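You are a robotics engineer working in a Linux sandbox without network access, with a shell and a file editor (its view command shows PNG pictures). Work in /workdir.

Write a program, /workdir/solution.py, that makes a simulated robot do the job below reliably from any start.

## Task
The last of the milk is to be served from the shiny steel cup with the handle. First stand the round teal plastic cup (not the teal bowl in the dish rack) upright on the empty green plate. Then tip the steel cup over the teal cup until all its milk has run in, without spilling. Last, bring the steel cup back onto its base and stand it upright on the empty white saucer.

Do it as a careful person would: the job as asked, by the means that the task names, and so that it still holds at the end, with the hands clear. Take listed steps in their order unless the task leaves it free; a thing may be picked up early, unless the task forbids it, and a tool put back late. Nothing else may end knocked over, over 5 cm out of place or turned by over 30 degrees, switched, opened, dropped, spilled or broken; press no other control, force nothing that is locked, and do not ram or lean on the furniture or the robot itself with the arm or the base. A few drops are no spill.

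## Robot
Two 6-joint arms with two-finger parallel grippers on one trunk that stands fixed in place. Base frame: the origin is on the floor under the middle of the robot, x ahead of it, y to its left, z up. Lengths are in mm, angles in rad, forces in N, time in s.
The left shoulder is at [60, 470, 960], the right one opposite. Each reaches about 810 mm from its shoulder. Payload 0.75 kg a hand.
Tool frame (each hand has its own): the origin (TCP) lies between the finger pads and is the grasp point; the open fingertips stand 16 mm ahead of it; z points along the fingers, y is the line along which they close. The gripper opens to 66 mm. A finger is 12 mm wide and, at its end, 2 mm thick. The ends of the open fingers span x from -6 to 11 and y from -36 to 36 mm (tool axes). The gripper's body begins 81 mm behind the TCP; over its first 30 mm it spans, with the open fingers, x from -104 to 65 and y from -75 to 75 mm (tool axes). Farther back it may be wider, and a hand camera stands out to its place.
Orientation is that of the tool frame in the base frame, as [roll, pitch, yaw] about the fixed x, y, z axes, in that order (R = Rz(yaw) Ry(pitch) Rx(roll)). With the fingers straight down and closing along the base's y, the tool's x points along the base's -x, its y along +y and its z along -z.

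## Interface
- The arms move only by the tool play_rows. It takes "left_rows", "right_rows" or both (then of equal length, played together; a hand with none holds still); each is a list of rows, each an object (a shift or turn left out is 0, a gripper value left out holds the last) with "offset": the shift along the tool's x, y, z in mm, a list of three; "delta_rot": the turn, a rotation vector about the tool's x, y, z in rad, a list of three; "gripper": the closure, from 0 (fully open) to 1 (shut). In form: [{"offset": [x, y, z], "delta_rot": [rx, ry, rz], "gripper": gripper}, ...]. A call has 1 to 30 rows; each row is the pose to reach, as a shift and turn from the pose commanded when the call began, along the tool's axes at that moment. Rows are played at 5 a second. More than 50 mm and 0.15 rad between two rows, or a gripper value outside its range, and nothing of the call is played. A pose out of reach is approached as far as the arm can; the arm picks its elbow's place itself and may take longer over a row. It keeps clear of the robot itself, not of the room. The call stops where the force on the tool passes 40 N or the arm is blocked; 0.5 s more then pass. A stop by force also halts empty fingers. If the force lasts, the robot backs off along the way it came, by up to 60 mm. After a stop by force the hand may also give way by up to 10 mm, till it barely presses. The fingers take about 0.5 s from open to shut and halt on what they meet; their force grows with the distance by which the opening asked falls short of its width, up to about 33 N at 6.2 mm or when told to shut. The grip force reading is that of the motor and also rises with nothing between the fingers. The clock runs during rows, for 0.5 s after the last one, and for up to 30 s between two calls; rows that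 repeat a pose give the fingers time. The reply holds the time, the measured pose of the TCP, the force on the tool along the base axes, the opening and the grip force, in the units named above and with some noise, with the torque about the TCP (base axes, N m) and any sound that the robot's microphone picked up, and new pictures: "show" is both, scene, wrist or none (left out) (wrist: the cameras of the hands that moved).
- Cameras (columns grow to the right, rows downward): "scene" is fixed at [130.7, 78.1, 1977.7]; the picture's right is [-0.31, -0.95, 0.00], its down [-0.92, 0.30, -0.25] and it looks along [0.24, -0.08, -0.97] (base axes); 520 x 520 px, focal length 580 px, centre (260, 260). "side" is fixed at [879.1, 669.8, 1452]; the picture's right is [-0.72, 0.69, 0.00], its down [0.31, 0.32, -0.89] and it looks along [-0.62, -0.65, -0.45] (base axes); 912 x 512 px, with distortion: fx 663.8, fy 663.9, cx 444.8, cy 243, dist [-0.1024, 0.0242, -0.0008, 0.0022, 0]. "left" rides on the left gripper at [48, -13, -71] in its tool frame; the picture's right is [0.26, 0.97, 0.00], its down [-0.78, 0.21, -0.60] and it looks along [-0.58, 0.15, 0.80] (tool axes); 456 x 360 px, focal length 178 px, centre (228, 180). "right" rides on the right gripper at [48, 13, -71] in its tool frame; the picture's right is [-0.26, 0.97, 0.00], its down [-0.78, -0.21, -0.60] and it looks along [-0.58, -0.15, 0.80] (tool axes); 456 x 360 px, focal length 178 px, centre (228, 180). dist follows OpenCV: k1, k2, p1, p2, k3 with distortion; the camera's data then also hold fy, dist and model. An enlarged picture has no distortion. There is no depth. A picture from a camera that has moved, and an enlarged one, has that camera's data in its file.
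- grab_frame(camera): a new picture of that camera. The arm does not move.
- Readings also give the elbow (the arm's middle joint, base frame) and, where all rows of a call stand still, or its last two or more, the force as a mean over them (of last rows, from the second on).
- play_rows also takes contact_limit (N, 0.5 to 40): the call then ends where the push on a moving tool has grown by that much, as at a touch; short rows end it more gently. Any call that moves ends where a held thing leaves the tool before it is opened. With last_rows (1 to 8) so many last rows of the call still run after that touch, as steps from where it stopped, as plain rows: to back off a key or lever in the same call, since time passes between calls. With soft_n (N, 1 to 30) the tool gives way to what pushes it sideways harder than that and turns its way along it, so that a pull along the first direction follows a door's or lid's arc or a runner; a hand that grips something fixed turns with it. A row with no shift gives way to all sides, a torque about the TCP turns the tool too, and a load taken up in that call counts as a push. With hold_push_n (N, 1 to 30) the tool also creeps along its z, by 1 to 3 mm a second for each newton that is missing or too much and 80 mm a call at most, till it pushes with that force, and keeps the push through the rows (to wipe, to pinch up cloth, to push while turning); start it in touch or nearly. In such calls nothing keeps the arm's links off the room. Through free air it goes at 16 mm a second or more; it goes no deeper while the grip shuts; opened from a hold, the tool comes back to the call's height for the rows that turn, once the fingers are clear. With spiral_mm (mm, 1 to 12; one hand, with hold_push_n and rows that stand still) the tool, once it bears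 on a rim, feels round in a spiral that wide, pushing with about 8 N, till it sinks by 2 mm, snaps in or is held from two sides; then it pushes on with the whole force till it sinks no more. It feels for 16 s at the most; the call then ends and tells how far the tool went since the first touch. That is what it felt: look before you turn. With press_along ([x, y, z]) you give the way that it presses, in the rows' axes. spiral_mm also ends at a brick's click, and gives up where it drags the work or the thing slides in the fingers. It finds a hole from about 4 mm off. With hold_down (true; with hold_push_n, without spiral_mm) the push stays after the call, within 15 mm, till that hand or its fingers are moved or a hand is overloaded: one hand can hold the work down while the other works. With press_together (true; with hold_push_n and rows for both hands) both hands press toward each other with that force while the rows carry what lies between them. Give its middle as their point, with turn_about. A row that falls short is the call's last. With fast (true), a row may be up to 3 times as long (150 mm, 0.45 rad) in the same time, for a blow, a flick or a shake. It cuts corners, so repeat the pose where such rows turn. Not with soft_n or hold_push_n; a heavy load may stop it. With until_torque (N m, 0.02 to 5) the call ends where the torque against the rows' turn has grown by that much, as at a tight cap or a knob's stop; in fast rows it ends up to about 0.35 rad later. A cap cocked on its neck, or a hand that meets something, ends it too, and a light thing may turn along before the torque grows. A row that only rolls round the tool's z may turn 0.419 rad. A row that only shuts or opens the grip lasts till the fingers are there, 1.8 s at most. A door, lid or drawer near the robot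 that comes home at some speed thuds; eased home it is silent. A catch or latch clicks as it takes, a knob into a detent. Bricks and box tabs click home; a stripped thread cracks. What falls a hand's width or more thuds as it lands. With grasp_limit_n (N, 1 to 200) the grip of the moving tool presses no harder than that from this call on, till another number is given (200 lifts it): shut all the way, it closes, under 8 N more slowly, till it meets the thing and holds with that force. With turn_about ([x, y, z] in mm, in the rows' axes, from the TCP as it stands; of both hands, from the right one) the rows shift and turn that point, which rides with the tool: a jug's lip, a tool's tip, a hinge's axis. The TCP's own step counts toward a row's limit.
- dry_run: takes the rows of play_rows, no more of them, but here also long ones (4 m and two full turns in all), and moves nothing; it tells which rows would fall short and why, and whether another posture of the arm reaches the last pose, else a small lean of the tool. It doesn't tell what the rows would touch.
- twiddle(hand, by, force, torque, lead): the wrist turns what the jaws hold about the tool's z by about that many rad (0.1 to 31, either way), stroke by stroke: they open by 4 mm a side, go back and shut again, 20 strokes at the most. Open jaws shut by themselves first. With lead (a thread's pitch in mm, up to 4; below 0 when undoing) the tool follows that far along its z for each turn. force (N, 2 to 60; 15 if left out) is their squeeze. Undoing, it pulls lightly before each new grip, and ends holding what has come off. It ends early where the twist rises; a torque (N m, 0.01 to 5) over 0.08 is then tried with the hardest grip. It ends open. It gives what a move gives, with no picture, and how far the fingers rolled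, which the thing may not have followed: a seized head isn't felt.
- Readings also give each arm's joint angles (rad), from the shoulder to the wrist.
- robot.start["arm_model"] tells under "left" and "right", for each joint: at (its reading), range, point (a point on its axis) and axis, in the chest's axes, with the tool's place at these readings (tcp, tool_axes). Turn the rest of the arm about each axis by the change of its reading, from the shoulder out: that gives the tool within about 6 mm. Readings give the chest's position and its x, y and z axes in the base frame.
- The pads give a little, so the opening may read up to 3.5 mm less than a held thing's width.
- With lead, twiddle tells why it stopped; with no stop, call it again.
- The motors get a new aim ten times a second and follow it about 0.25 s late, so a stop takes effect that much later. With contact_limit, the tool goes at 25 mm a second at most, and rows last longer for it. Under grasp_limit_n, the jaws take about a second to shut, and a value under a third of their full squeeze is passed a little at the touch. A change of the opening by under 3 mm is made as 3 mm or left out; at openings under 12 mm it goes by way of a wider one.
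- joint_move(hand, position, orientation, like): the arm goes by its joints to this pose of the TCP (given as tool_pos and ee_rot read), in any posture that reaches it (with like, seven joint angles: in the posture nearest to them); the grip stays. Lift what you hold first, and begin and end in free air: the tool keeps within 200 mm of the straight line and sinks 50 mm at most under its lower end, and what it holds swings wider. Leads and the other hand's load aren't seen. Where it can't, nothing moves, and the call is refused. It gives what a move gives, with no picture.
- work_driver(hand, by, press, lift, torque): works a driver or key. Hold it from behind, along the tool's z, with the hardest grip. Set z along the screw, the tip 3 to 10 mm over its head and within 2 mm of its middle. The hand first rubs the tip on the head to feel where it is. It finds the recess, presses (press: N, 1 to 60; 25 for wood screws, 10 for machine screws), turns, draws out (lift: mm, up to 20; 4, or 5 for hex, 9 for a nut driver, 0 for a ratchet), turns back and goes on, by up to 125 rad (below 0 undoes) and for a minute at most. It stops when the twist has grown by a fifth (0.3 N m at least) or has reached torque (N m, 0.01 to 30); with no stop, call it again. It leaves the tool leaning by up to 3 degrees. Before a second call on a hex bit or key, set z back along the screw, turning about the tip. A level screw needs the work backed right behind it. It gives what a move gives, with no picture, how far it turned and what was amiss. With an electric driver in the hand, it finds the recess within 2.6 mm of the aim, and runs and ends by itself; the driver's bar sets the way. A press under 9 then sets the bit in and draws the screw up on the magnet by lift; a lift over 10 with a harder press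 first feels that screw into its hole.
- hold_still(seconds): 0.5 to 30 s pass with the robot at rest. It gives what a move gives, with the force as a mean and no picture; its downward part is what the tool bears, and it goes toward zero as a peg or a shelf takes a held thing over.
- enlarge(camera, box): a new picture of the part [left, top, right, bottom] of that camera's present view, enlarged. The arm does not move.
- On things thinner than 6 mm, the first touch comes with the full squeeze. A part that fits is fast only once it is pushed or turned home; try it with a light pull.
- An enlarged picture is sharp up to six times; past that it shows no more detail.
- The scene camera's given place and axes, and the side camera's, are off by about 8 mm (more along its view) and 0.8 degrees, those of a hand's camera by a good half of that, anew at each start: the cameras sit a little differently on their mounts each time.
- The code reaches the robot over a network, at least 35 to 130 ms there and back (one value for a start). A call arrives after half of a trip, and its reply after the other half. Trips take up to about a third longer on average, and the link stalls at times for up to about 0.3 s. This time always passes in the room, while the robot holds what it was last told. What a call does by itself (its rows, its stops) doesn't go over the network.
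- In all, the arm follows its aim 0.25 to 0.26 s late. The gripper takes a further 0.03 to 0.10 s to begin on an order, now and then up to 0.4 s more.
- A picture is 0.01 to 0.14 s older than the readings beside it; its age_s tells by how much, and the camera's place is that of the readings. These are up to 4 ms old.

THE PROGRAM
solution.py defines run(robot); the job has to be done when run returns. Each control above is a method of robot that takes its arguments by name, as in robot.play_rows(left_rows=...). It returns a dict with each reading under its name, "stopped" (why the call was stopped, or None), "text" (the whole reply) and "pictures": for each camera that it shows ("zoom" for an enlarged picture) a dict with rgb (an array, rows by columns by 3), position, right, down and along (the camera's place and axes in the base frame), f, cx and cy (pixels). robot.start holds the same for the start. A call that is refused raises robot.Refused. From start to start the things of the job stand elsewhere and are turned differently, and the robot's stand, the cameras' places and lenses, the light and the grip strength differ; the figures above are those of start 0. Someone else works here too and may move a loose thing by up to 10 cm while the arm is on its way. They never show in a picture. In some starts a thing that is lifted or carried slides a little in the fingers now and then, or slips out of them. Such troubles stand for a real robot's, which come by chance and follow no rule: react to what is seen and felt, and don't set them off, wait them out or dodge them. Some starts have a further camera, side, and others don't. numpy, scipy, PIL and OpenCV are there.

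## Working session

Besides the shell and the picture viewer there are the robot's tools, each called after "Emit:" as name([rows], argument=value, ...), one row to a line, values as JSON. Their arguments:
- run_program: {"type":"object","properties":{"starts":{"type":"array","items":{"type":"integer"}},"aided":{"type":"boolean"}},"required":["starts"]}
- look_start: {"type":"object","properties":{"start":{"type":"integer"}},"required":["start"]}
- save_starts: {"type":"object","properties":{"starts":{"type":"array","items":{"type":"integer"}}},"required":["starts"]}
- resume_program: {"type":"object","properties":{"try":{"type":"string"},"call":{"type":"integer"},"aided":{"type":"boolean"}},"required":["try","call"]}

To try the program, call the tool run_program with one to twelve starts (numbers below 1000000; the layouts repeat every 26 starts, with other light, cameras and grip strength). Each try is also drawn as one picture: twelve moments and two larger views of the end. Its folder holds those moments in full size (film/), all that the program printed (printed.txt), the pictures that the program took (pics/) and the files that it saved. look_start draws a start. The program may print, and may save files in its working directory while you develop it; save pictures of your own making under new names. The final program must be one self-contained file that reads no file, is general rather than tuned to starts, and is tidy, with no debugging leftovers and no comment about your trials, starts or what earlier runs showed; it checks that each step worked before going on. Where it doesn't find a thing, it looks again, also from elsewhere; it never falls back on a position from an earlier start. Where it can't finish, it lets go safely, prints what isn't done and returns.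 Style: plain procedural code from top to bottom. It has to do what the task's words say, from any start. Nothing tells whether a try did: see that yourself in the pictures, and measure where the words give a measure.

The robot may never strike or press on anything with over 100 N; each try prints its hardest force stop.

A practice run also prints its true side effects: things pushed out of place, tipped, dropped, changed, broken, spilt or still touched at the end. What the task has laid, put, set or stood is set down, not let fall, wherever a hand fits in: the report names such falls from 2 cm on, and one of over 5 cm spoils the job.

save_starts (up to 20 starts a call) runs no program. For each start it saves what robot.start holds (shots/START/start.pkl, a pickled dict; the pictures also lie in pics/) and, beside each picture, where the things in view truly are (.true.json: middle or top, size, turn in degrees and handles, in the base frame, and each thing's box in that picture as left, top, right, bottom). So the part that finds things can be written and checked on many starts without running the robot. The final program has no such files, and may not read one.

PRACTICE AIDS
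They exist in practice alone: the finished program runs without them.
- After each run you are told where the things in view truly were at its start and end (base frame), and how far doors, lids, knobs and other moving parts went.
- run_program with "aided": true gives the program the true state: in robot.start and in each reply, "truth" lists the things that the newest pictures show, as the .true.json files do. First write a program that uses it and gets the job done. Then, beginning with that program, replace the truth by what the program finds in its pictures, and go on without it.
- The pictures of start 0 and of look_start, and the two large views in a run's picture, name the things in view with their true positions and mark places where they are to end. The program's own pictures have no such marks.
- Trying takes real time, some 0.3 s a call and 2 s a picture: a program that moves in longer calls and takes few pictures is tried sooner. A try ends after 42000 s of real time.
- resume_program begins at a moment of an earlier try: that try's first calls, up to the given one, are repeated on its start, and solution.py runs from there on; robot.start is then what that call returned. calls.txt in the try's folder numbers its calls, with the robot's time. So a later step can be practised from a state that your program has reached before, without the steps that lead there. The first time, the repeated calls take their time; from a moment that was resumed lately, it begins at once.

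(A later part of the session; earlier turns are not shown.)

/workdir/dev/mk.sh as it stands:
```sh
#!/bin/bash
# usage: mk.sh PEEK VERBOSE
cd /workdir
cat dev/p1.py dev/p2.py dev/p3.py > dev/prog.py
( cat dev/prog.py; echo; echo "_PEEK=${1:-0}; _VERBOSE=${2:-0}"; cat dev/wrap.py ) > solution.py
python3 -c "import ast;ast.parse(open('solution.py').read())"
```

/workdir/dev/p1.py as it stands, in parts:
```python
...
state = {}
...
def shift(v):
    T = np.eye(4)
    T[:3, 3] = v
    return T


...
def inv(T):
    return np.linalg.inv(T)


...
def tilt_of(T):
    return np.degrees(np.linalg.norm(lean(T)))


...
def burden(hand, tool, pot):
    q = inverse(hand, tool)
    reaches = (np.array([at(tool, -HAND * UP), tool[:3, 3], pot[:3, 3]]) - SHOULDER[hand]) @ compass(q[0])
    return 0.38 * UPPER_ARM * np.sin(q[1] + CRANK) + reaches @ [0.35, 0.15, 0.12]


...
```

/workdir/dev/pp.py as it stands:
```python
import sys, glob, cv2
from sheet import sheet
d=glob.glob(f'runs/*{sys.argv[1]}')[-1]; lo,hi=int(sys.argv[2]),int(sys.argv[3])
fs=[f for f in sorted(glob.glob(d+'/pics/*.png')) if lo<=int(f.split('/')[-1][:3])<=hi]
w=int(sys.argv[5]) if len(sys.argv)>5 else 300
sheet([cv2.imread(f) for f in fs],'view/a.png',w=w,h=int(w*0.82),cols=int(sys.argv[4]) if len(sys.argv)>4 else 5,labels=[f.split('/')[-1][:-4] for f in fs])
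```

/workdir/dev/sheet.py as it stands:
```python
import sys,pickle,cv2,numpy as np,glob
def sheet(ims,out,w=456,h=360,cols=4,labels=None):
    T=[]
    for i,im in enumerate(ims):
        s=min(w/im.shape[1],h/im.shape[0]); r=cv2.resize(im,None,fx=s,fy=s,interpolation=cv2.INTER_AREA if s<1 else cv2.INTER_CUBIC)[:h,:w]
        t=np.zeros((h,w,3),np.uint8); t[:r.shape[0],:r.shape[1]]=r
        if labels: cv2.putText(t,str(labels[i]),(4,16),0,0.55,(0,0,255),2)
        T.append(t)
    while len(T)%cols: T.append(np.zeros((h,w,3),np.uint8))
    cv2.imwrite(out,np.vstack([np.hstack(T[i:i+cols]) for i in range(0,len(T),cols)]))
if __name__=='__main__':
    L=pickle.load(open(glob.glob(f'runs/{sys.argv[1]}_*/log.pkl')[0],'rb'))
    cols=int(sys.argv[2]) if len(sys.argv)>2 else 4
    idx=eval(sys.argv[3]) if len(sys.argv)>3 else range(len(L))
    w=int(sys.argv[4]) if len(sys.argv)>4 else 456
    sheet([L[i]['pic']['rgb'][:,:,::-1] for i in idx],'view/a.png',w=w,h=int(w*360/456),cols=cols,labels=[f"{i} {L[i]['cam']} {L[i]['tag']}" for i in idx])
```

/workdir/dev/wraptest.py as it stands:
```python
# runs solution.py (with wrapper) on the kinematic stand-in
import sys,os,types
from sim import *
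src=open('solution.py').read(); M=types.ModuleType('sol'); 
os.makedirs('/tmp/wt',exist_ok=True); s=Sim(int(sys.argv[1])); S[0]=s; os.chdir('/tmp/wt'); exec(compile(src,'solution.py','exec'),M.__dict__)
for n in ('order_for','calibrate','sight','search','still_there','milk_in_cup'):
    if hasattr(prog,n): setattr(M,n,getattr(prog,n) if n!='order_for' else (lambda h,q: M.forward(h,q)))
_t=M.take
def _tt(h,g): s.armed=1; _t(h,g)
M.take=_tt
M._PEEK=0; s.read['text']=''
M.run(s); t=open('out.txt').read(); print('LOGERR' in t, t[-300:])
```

```bash
cd /workdir && export OMP_NUM_THREADS=1 PYTHONPATH=$PYTHONPATH:dev; awk '{printf "%s:%s%s ", $1,$2,($4=="play_rows"?"":"("substr($4,1,1)")")}' runs/088_start260023/calls.txt | fold -w 220 | head -40; ls runs/088_start260023/pics | grep png | tr '\n' ' '; python3 dev/pp.py 088_start260023 18 66 8 235
```

```text
1:3.2 2:3.3(e) 3:5.5 4:5.6(e) 5:7.5 6:7.6(e) 7:9.8 8:9.9(e) 9:10.0(g) 10:10.8(e) 11:14.9 12:14.9(e) 13:19.4 14:19.5(e) 15:20.0(g) 16:20.7(e) 17:21.2(g) 18:21.8(e) 19:22.2(g) 20:22.9(e) 21:28.4 22:28.5(e) 23:30.8 24:30.9(
e) 25:32.8 26:34.8 27:34.9(e) 28:36.2 29:36.3(e) 30:38.4 31:39.8 32:42.7 33:44.4 34:46.0 35:47.6 36:49.2 37:50.8 38:52.4 39:53.8 40:55.3 41:59.1 42:60.5 43:65.0 44:65.1(e) 45:65.9(e) 46:69.0 47:69.8 48:69.9(e) 49:70.4(e)
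 50:71.9 51:72.7 52:73.5 53:74.3 54:75.1 55:76.3 56:79.5 57:80.7 58:80.8(e) 59:85.8 60:89.4 61:89.5(e) 62:90.1(e) 63:90.6(e) 64:91.1(e) 65:97.0 66:97.1(e) 67:102.8 68:102.9(e) 69:105.5 70:105.6(e) 71:107.8 72:109.2 73:11
0.0 74:110.1(e) 75:111.5 76:111.5(e) 77:113.6 78:115.0 79:116.2 80:117.9 81:120.2 82:121.8 83:123.4 84:125.0 85:126.6 86:128.2 87:129.8 88:131.4 89:133.1 90:134.8 91:136.4 92:138.0 93:139.6 94:141.2 95:142.8 96:144.4 97:
148.3 98:150.5 99:156.4 100:156.5(e) 101:157.6(e) 102:159.7 103:165.5 104:169.2 105:170.8 106:172.4 107:174.1 108:175.7 109:177.5 110:179.1 111:180.8 112:182.3 113:183.9 114:187.8 115:191.4 116:192.4 117:193.6 118:194.4 
119:195.2 120:196.0 121:196.8 122:197.6 123:198.4 124:199.2 125:200.0 126:200.8 127:201.6 128:202.4 129:203.2 130:204.0 131:204.8 132:205.6 133:206.4 134:207.2 135:208.0 136:208.8 137:209.6 138:210.4 139:211.4 140:212.2 
141:213.2 142:214.4 143:215.4 144:217.2 145:218.4 146:220.0 147:221.4 148:225.2 149:225.3(e) 150:225.9(e) 151:226.4(e) 152:230.7 153:230.7(g) 154:231.4(e) 155:235.9 156:240.5 157:240.6(e) 158:246.8 159:246.8(e) 160:249.6
 161:249.7(e) 162:251.9 163:253.3 164:253.4(e) 165:255.6 166:257.0 167:258.2 168:260.5 169:262.1 170:263.8 171:265.4 172:267.0 173:268.6 174:270.2 175:271.8 176:273.4 177:275.1 178:276.7 179:278.3 180:279.9 181:281.5 182
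:283.2 183:284.8 184:286.2 185:290.0 186:292.2 187:298.1 188:298.1(e) 189:299.0(e) 190:301.7 191:301.8(e) 192:302.3(e) 193:303.8 194:305.0 195:306.0 196:311.8 197:315.9 198:317.6 199:319.2 200:320.8 201:322.4 202:324.1 2
03:325.7 204:327.3 205:328.9 206:330.5 207:332.1 208:333.7 209:335.3 210:336.9 211:340.7 212:344.5 213:346.1 214:347.3 215:348.1 216:348.9 217:349.7 218:350.5 219:351.3 220:352.1 221:353.0 222:353.8 223:354.6 224:355.4 2
25:356.2 226:357.0 227:358.2 228:359.0 229:360.0 230:361.2 231:362.2 232:364.1 233:365.2 234:366.9 235:368.2 236:371.9 237:372.0(e) 238:372.5(e) 239:373.0(e) 240:377.3 241:377.3(g) 242:378.0(e) 243:382.7 244:389.7 245:38
9.8(e) 246:394.1 247:394.1(e) 248:396.5 249:397.9 250:398.0(e) 251:400.1 252:401.6 253:402.8 254:408.4 255:411.4 256:412.2 257:413.0 258:413.8 259:414.6 260:415.4 261:416.2 262:417.0 263:418.2 264:419.2 265:420.4 266:421
.4 267:422.4 268:424.2 269:425.4 270:427.0 271:428.4 272:433.1 273:433.1(e) 274:433.7(e) 275:434.2(e) 276:438.5 277:438.6(g) 278:439.3(e) 279:444.0 280:448.4 281:448.5(e) 282:452.9 283:453.0(e) 284:456.4 285:456.5(e) 286
:460.3 287:461.7 288:461.8(e) 289:463.2 290:463.3(e) 291:465.4 292:467.0 293:468.2 294:469.4 295:470.6 296:471.8 297:473.1 298:473.9 299:474.7 300:475.5 301:476.3 302:477.1 303:478.1 304:479.1 305:480.1 306:481.1 307:482
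.3 308:483.9 309:485.1 310:486.7 311:488.1 312:493.0 313:493.1(e) 314:493.6(e) 315:494.1(e) 316:498.2 317:498.3(g) 318:499.0(e) 319:503.7 320:508.1 321:508.2(e) 322:513.4 323:513.5(e) 324:516.3 325:516.4(e) 326:518.5 327
:519.9 328:520.7 329:520.8(e) 330:522.0 331:522.1(e) 332:524.2 333:525.6 334:526.8 335:528.4 336:530.7 337:532.3 338:533.9 339:535.6 340:537.2 341:538.9 342:540.5 343:542.1 344:543.7 345:545.3 346:546.9 347:548.5 348:550
.1 349:551.7 350:555.5 351:559.4 352:564.1 353:564.2(e) 354:565.4(e) 355:567.9 356:568.0(e) 357:568.9(e) 358:570.4 359:571.2 360:573.0 361:573.1(e) 362:573.7(e) 363:575.0 364:577.0 365:577.1(e) 366:577.7(e) 367:579.0 368
:579.8 369:582.8 370:582.9(e) 371:583.5(e) 372:586.5 373:586.5(e) 374:587.2(e) 375:590.5 376:590.6(e) 377:591.3(e) 378:592.9 379:597.4(h) 380:598.8 381:603.2 382:607.8 383:608.9 384:614.3 385:618.1 386:620.1 387:620.9 38
8:621.9 389:623.1 390:624.0 391:624.8 392:625.6 393:626.4 394:627.1 395:628.0 396:628.8 397:629.5 398:630.3 399:631.1 400:631.9 401:632.7 402:633.5 403:634.3 404:635.1 405:636.3 406:637.1 407:638.1 408:639.3 409:640.4 41
0:642.2 411:643.4 412:645.0 413:646.4 414:651.3 415:651.4(e) 416:651.8(e) 417:652.3(e) 418:656.5 419:656.5(g) 420:657.1(e) 421:661.9 422:667.0 423:667.1(e) 424:673.9 425:674.0(e) 426:678.0 427:678.1(e) 428:684.7 429:684.
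7(e) 430:685.2(e) 431:685.8(e) 432:690.0 433:690.1(g) 434:690.8(e) 435:695.7 436:702.1 437:702.2(e) 438:709.3 439:709.4(e) 440:712.3 441:712.4(e) 442:714.7 443:716.3 444:716.4(e) 445:717.0(e) 446:719.0 447:720.6 448:721.
8 449:723.0 450:724.2 451:725.4 452:726.7 453:727.9 454:729.1 455:734.8 456:737.0 457:737.8 458:738.5 459:739.4 460:740.1 461:741.0 462:741.8 463:743.0 464:744.0 465:745.1 466:746.4 467:747.4 468:749.1 469:750.3 470:751.
9 471:753.3 472:757.0 473:757.1(e) 474:757.5(e) 475:757.9(e) 476:762.2 477:762.3(g) 478:762.9(e) 479:767.7 480:772.2 481:772.3(e) 482:778.5 483:778.6(e) 484:781.5 485:781.6(e) 486:783.7 487:785.5 488:785.6(e) 489:786.1(e
) 490:788.1 491:789.5 492:790.7 493:792.6 494:794.2 495:795.8 496:797.4 497:799.0 498:800.6 499:802.3 500:803.9 501:805.5 502:807.1 503:808.7 504:810.3 505:811.9 506:815.7 507:819.5 508:821.1 509:825.4 510:825.5(e) 511:8
26.8(e) 512:830.1 513:830.2(e) 514:830.8(e) 515:832.1 516:832.2(e) 517:832.8(e) 518:834.6 519:835.4 520:836.2 521:837.0 522:837.8 523:838.6 524:839.7 525:840.7 526:841.5 527:842.7 528:843.7 529:844.7 530:846.5 531:847.7 
532:849.3 533:850.7 534:850.8(e) 535:855.5 536:859.8 537:859.8(e) 538:860.4(e) 539:861.0(e) 540:861.5(e) 541:862.6(e) 000_left.png 000_right.png 000_scene.png 000_side.png 002_zoom.png 005_zoom.png 007_zoom.png 009_zoom.png 010_scene.png 011_zoom.png 013_zoom.png 016_zoom.png 017_scene.png 018_zoom.png 019_scene.png 020_zoom.png 021_scene.png 022_zoom.png 025_zoom.png 027_zoom.png 031_zoom.png 033_zoom.png 052_zoom.png 053_zoom.png 057_zoom.png 058_zoom.png 069_zoom.png 073_zoom.png 074_zoom.png 075_zoom.png 076_zoom.png 080_zoom.png 083_zoom.png 085_zoom.png 090_zoom.png 092_zoom.png 122_zoom.png 123_zoom.png 177_zoom.png 178_zoom.png 179_zoom.png 181_left.png 182_zoom.png 186_zoom.png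 188_zoom.png 191_zoom.png 194_zoom.png 221_zoom.png 222_zoom.png 224_zoom.png 225_zoom.png 274_zoom.png 275_zoom.png 276_zoom.png 278_left.png 279_zoom.png 282_zoom.png 285_zoom.png 288_zoom.png 312_zoom.png 313_zoom.png 314_zoom.png 317_left.png 318_zoom.png 321_zoom.png 323_zoom.png 325_zoom.png 329_zoom.png 331_zoom.png 355_zoom.png 356_zoom.png 357_zoom.png 359_left.png 360_zoom.png 363_zoom.png 366_zoom.png 368_zoom.png 372_zoom.png 374_zoom.png 397_zoom.png 398_zoom.png 400_zoom.png 401_zoom.png 406_zoom.png 407_zoom.png 410_zoom.png 411_zoom.png 415_zoom.png 416_zoom.png 418_zoom.png 419_zoom.png 421_zoom.png 422_zoom.png 462_zoom.png 463_zoom.png 464_zoom.png 466_left.png 467_zoom.png 470_zoom.png 473_zoom.png 475_zoom.png 477_zoom.png 478_zoom.png 479_zoom.png 481_left.png 482_zoom.png 485_zoom.png 487_zoom.png 490_zoom.png 493_zoom.png 494_zoom.png 523_zoom.png 524_zoom.png 525_zoom.png 527_left.png 528_zoom.png 531_zoom.png 533_zoom.png 535_zoom.png 538_zoom.png 539_zoom.png 561_zoom.png 562_zoom.png 565_zoom.png 566_zoom.png 568_zoom.png 569_zoom.png 586_zoom.png 589_zoom.png 590_zoom.png 591_zoom.png 592_zoom.png 593_zoom.png 
```

View /workdir/view/a.png

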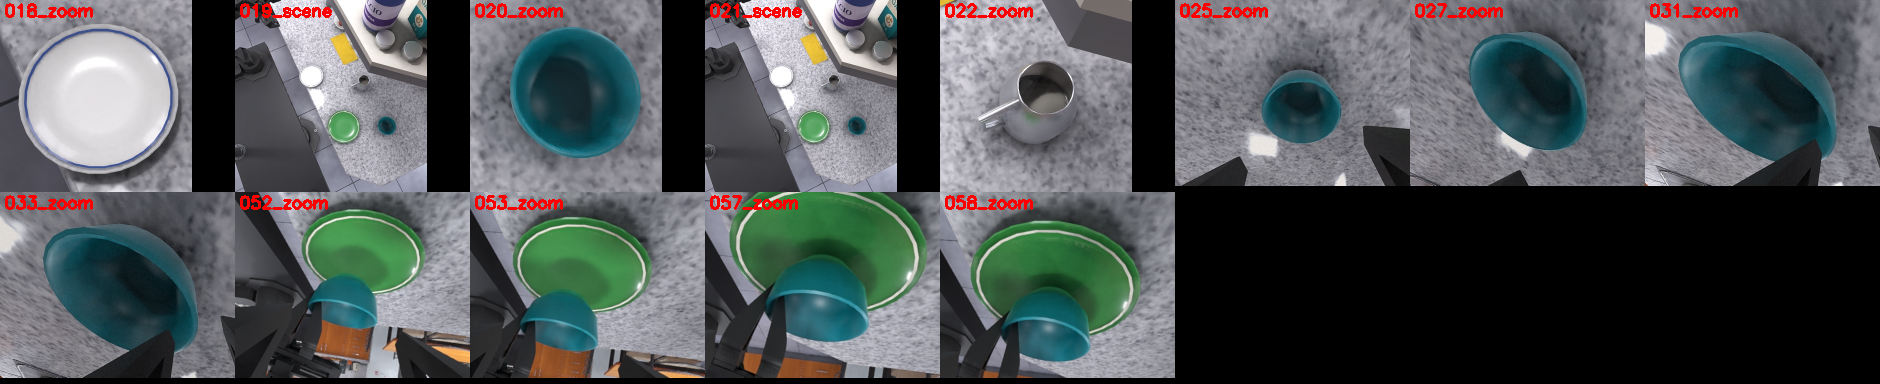

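```bash
cd /workdir && export OMP_NUM_THREADS=1 PYTHONPATH=$PYTHONPATH:dev; python3 dev/pp.py 088_start260023 73 225 5 380
```

```text
(no output)
```

View /workdir/view/a.png

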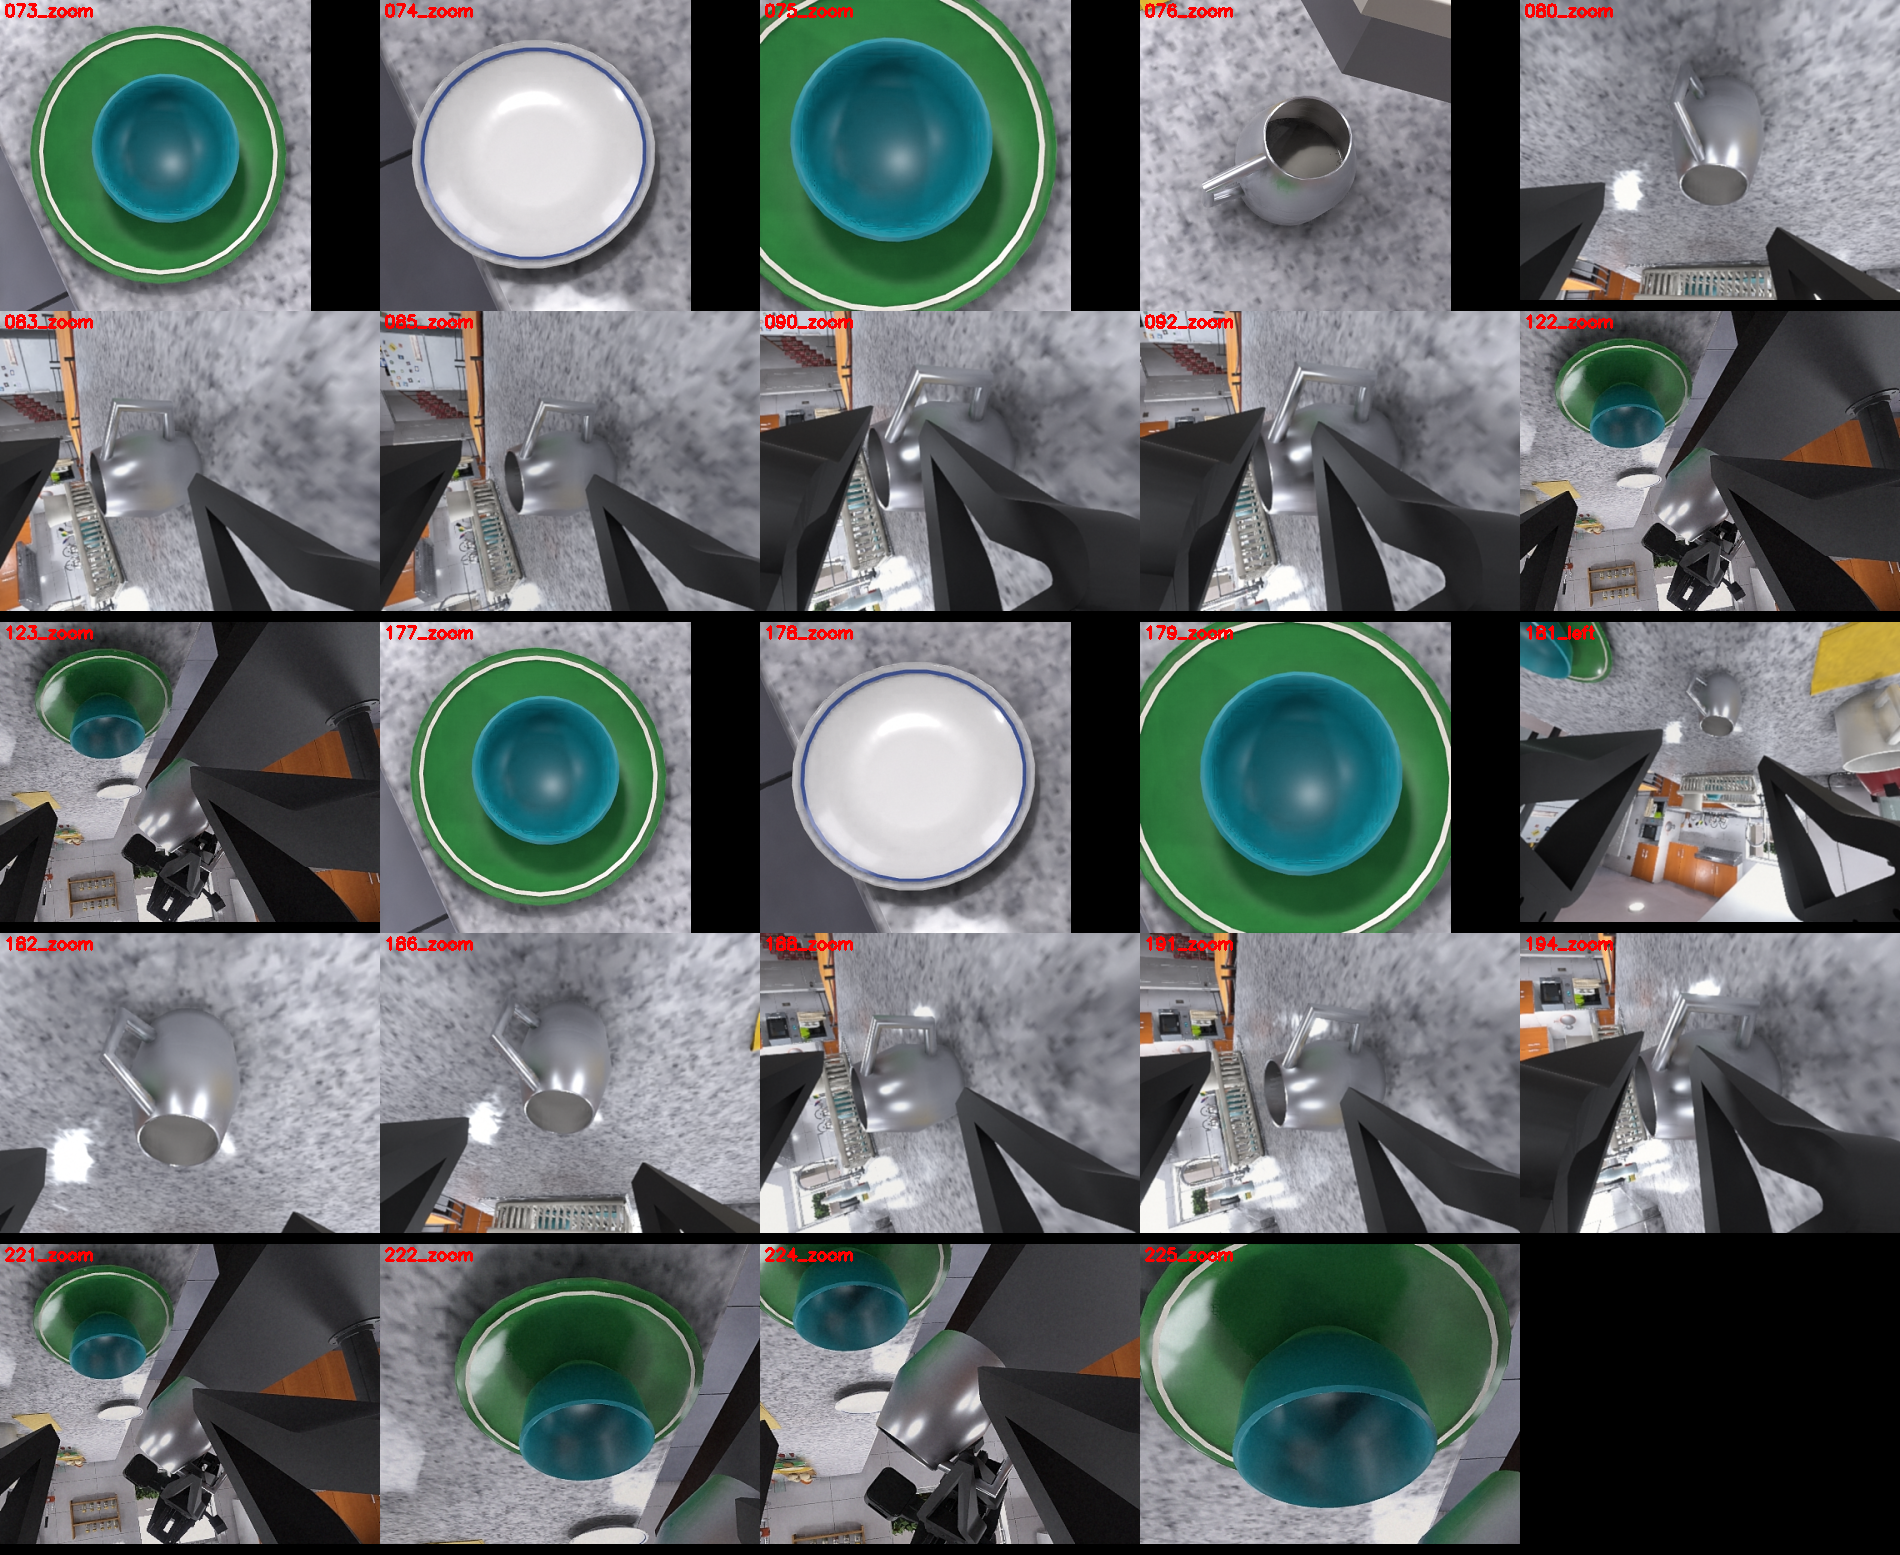

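```bash
cd /workdir && cat dev/wrap.py | head -120; cat dev/brief.sh; bash dev/mk.sh 0 0
```

```text
# ======================= dev wrapper =======================
import builtins, pickle, sys, time, traceback
_OUT = open('out.txt', 'w', buffering=1); _LOG = []; _T = {'truth': None, 'clock': 0, 'calls': 0, 'pics': 0}
_TN = {'cup': 'plastic cup', 'plate': 'bread plate', 'saucer': 'saucer', 'pot': 'milk pot'}
np.set_printoptions(precision=1, suppress=True, linewidth=200)
def _p(*a): builtins.print(f"[{_T['clock']:6.1f} c{_T['calls']}]", *a, file=_OUT)
def print(*a): _p('PRINT', *a); builtins.print(*a)
def _true(kind):
    for t in _T['truth'] or []:
        if t['name'] == _TN[kind]: return t
def _ts(kind):
    t = _true(kind)
    if not t: return ''
    c = np.array(t['centre']); a = np.radians(t['yaw'] + (180 if kind == 'pot' else 0))
    if kind == 'pot' and t['tilt'] < 20: c = c - 18 * compass(a)
    return f"true {c[:2]} foot {t['foot_top_z'][0]} yaw {(np.degrees(a) + 180) % 360 - 180:.0f} tilt {t['tilt']}"
def _ps(T): return 'None' if T is None else f"{T[:3, 3]} yaw {np.degrees(yaw(T)):.0f} lean {np.degrees(lean(T))[:2]}"
class _Robot:
    def __init__(s, r): s.r = r; s.start = r.start; s.Refused = r.Refused
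    def __getattr__(s, name):
        def call(**k):
            _T['calls'] += 1
            r = getattr(s.r, name)(**k)
            _T['clock'] = r.get('clock', _T['clock'])
            if r.get('truth') is not None and r.get('pictures'):
                tr = r['truth']; _T['truth'] = tr['things'] if isinstance(tr, dict) else tr
            if name in ('play_rows', 'hold_still'):
                h = 'left' if 'left_rows' in k else 'right'
                extra = [l for l in r['text'].split('\n') if any(w in l.lower() for w in ('sound', 'heard', 'short', 'stopp', 'slip', 'left the'))]
                if r['stopped'] or extra: _p('   !!', r['stopped'], extra)
                if state['held'] and r[state['held']['hand'] + '_grasp_force'] < (7 if state['held']['kind'] == 'cup' else 15): _p('   ~~ weak grip', r[state['held']['hand'] + '_grasp_force'], r[state['held']['hand'] + '_opening'])
                if name == 'play_rows' and k[h + '_rows'][0].get('gripper') == 1: _p('   shut', r[h + '_opening'])
                if _VERBOSE and name == 'play_rows':
                    _p('    ', h, len(k[h + '_rows']), np.array(r[h + '_tool_pos']), 'F', np.array(r[h + '_ft_force']), 'o', r[h + '_opening'], 'q', np.degrees(np.array(r[h + '_joint angles']))[[0, 1, 3, 4, 5, 6]])
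            return r
        return call
_fit = fit
def fit(kind, guess, picture, *a):
    t = time.process_time(); score, T = _fit(kind, guess, picture, *a)
    stack = [f.name for f in traceback.extract_stack()[-7:-1] if not f.name.startswith('_') and f.name not in ('sight', 'call', 'run')]
    pic = {k: v for k, v in picture.items() if isinstance(k, str)}; pic['mask'] = pic['mask'].astype(np.uint8)
    _LOG.append(dict(pic=pic, cam=_T['cam'], kind=kind, guess=guess, args=a, T=T, score=score, tag=stack[-1], truth=_T['truth'], clock=_T['clock'], read={k: v for k, v in state['reading'].items() if k not in ('pictures', 'text', 'arm_model', 'truth')}))
    _p(f"  #{len(_LOG) - 1} {stack[-1]} {_T['cam']} {kind} {score:.2f} {_ps(T)} moved {T[:3, 3] - guess[:3, 3]} {_ts(kind)}")
    return score, T
_snap = snap
def snap(camera, *a):
    _T['cam'] = camera; _T['pics'] += 1
    return _snap(camera, *a)
def _trace(name, show=lambda *a: '', after=lambda r, *a: None):
    f = globals()[name]
    def _g(*a, **k):
        try: _p(name, show(*a))
        except Exception as e: _p(name, 'LOGERR', repr(e))
        r = f(*a, **k)
        try: s = after(r, *a)
        except Exception as e: s = 'LOGERR ' + repr(e)
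        if s: _p('  ->', s)
        return r
    globals()[name] = _g
def _peek(tag):
    if not _PEEK: return
    cam = 'side' if 'side' in _T['cams'] else 'scene'
    p = _T['cams'][cam]; p = dict(p, f=p.get('f', p.get('fx')))
    c = held_pose()[:3, 3] + 30 * held_pose()[:3, 2] if state['held'] else tool_pose(_T['hand'])[:3, 3]
    uv = project(p, c); r = 130 * pixels_per_mm(p, c); H, W = p['rgb'].shape[:2]
    box = [int(np.clip(uv[0] - r, 0, W - 30)), int(np.clip(uv[1] - r, 0, H - 30)), int(np.clip(uv[0] + r, 30, W)), int(np.clip(uv[1] + r, 30, H))]
    pic = state['robot'].enlarge(camera=cam, box=box)['pictures']['zoom']
    _LOG.append(dict(pic=pic, cam=cam, kind=None, tag=tag, truth=_T['truth'], clock=_T['clock']))
    _p(f"  #{len(_LOG) - 1} peek {tag}", _ts(state['held']['kind']) if state['held'] else '', '| held', _ps(held_pose()) if state['held'] else '')
def _own(h):
    if not _PEEK: return
    pic = state['robot'].enlarge(camera=h, box=[114, 70, 342, 250])['pictures']['zoom']
    _LOG.append(dict(pic=pic, cam=h, kind=None, tag='own %.1f' % opening_of(h), truth=_T['truth'], clock=_T['clock']))
_trace('calibrate', lambda h: h, lambda r, h: str(state['lens'][h]['position']))
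_trace('take', lambda h, g: (_T.update(hand=h), f"{h} {g['kind']} side={g.get('side')} q={np.degrees(inverse(h, world[g['kind']] @ g['grasp']))}")[1],
       lambda r, h, g: (_peek('taken'), _own(h), f"opening {opening_of(h)} level {state['held']['level']:.1f} grasp off {(inv(g['grasp']) @ state['held']['grasp'])[:3, 3]}")[2])
_trace('carry', _ps, lambda r, g: (_peek('carried'), f"{_ps(held_pose())} opening {opening_of(state['held']['hand'])}")[1])
_trace('lift', lambda g, *a: _ps(g), lambda r, g, *a: state['held']['side'] and (_peek('lifted'), f"LIFTED tilt {tilt_of(held_pose()):.0f} foot {foot(held_pose()) - 900 - state['held']['level']:.0f} opening {opening_of(state['held']['hand'])}")[1])
_trace('slide', _ps, lambda r, g: (_peek('slid'), f"{_ps(held_pose())} opening {opening_of(state['held']['hand'])}")[1])
_trace('put_down', _ps, lambda r, s: _peek('put'))
_trace('let_go', lambda: (_peek('letgo'), _ps(held_pose()))[1])
_trace('guide', lambda *a: '', lambda r, *a: f"place {r} held {_ps(held_pose())}")
_trace('post_watch', lambda *a: '', lambda r, *a: (lambda h: f"{h} {tool_pose(h)[:3, 3]} q={np.degrees(inverse(h, tool_pose(h)))}")(OTHER[state['held']['hand']]))
_trace('tip', lambda c, h, a, b, n: f'to {b}')
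for _n in ('pour', 'clear_hands', 'overlook'): _trace(_n)
_trace('stand_on', lambda d: d)
def _dump():
    for e in _LOG:
        p = e['pic'] = dict(e['pic'])
        p['rgb'] = cv2.imencode('.jpg', p['rgb'], [cv2.IMWRITE_JPEG_QUALITY, 96, cv2.IMWRITE_JPEG_SAMPLING_FACTOR, cv2.IMWRITE_JPEG_SAMPLING_FACTOR_444])[1]
        if 'mask' in p: p['mask'] = cv2.imencode('.png', p['mask'].astype(np.uint8))[1]
    pickle.dump(_LOG, open('log.pkl', 'wb'))
_run = run
def run(robot):
    _T['cams'] = robot.start['pictures']
    try: _run(_Robot(robot))
    except Exception: _p(traceback.format_exc()); builtins.print('CRASH', traceback.format_exc()[-400:])
    finally:
        _p('end; pictures', _T['pics']); _dump()
#!/bin/bash
# brief.sh RUNPREFIX : one block per start with takes, troubles and the end
cd /workdir
for d in runs/$1*; do
  echo "== $(basename $d): $(tail -1 $d/out.txt | cut -c1-30)"
  grep "take \|PRINT\|!!\|~~\|Traceback" $d/out.txt | sed 's/; the commanded.*//; s/  */ /g; s/PRINT Trying again, because/>>/; s/PRINT Done.*/DONE/; s/ q=\[.*//; s/^\[ *\([0-9]*\)\.[0-9] c\([0-9]*\)\]/c\2/; s/(the readings.*//; s/take //; s/ side=/ /' | cut -c1-110 | tr '\n' '|' | cut -c1-${2:-900}; echo
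done
```

```bash
cd /workdir && python3 - <<'E'
p=open('dev/wrap.py').read()
old="np.degrees(np.array(r[h + '_joint angles']))[[0, 1, 3, 4, 5, 6]])\n"
new="np.degrees(np.array(r[h + '_joint angles']))[[0, 1, 3, 4, 5, 6]], _bur(r, h))\n"
assert old in p
p=p.replace(old,new)
p=p.replace("class _Robot:", '''def _bur(r, h):
    if not state['held'] or state['held']['hand'] != h or state['held']['kind'] != 'pot': return ''
    T = shift(r[h + '_tool_pos']); T[:3, :3] = Rotation.from_euler('xyz', r[h + '_ee_rot']).as_matrix()
    P = T @ inv(state['held']['grasp'])
    return f"BUR {burden(h, T, P):.0f} tilt {tilt_of(P):.0f} aloft {int(state['held']['aloft'])} poured {int(state['poured'])}"
class _Robot:''')
open('dev/wrap.py','w').write(p)
E
bash dev/mk.sh 0 1; export OMP_NUM_THREADS=1 PYTHONPATH=$PYTHONPATH:dev; timeout 300 python3 dev/wraptest.py 3 2>&1 | tail -3; grep -l "passed its limit" runs/*/out.txt 2>/dev/null | tail -20 | tr '\n' ' '
```

```text
[   0.0 c110] PRINT Done: the milk is in the teal cup on the green plate, and the steel cup stands on the saucer.
[   0.0 c110] end; pictures 0

runs/009_start10/out.txt runs/019_start0/out.txt runs/019_start11/out.txt runs/019_start12/out.txt runs/019_start2/out.txt runs/024_start11/out.txt runs/024_start12/out.txt runs/025_start11/out.txt runs/030_start13/out.txt runs/030_start8/out.txt runs/047_start63/out.txt runs/051_start125/out.txt runs/054_start142/out.txt runs/054_start155/out.txt runs/058_start155/out.txt runs/077_start52020/out.txt runs/079_start174/out.txt runs/079_start176/out.txt runs/081_start174/out.txt runs/083_start179/out.txt 
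```

Emit:
run_program(starts=[260023], aided=true)

```text
start 260023: the program ran to its end; ended at 536 s after 341 calls; force stops 5, the hardest at 40 N; side effects: none; picture: runs/089_start260023/film.png
truly, at the start (base frame, mm): plastic cup middle [607.0, -231.0, 925.0], turned -178.0 degrees; bread plate middle [398.0, -133.0, 911.0], turned -3.0 degrees; milk pot middle [587.0, 43.0, 942.0], turned -1.0 degrees; saucer middle [356.0, 215.0, 911.0], turned 172.0 degrees
truly, at the end (base frame, mm): plastic cup middle [405.0, -132.0, 934.0], turned -145.0 degrees; bread plate middle [398.0, -133.0, 911.0], turned -3.0 degrees; milk pot middle [341.0, 214.0, 951.0], turned -14.0 degrees; saucer middle [356.0, 215.0, 911.0], turned 172.0 degrees; wiping cloth middle [614.0, 300.0, 901.0], its own corners [[566.0, 401.0, 901.0], [564.0, 203.0, 901.0], [569.0, 200.0, 903.0], [567.0, 399.0, 904.0]], 53% lying open
truly, parts that move: cutlery unit top drawer slides from 0 (shut) to 576 (open) mm: 0 at the start, 0 to 0 on the way, 0 at the end
Trying again, because the left arm was stopped: stopped in row 4 (left hand): the force on the tool passed its limit at 40 N (the readings are from after the stop); the commanded pose is now the measured one
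Trying again, because the left arm was stopped: stopped in row 5 (left hand): the force on the tool passed its limit at 40 N (the readings are from after the stop); the commanded pose is now the measured one
Trying again, because the left arm was stopped: stopped in row 3 (left hand): the force on the tool passed its limit at 40 N (the readings are from after the stop); the commanded pose is now the measured one
Trying again, because the left arm was stopped: stopped in row 5 (left hand): the force on the tool passed its limit at 40 N (the readings are from after the stop); the commanded pose is now the measured one
Trying again, because the right arm does not reach the white saucer
Done: the milk is in the teal cup on the green plate, and the steel cup stands on the saucer.
```

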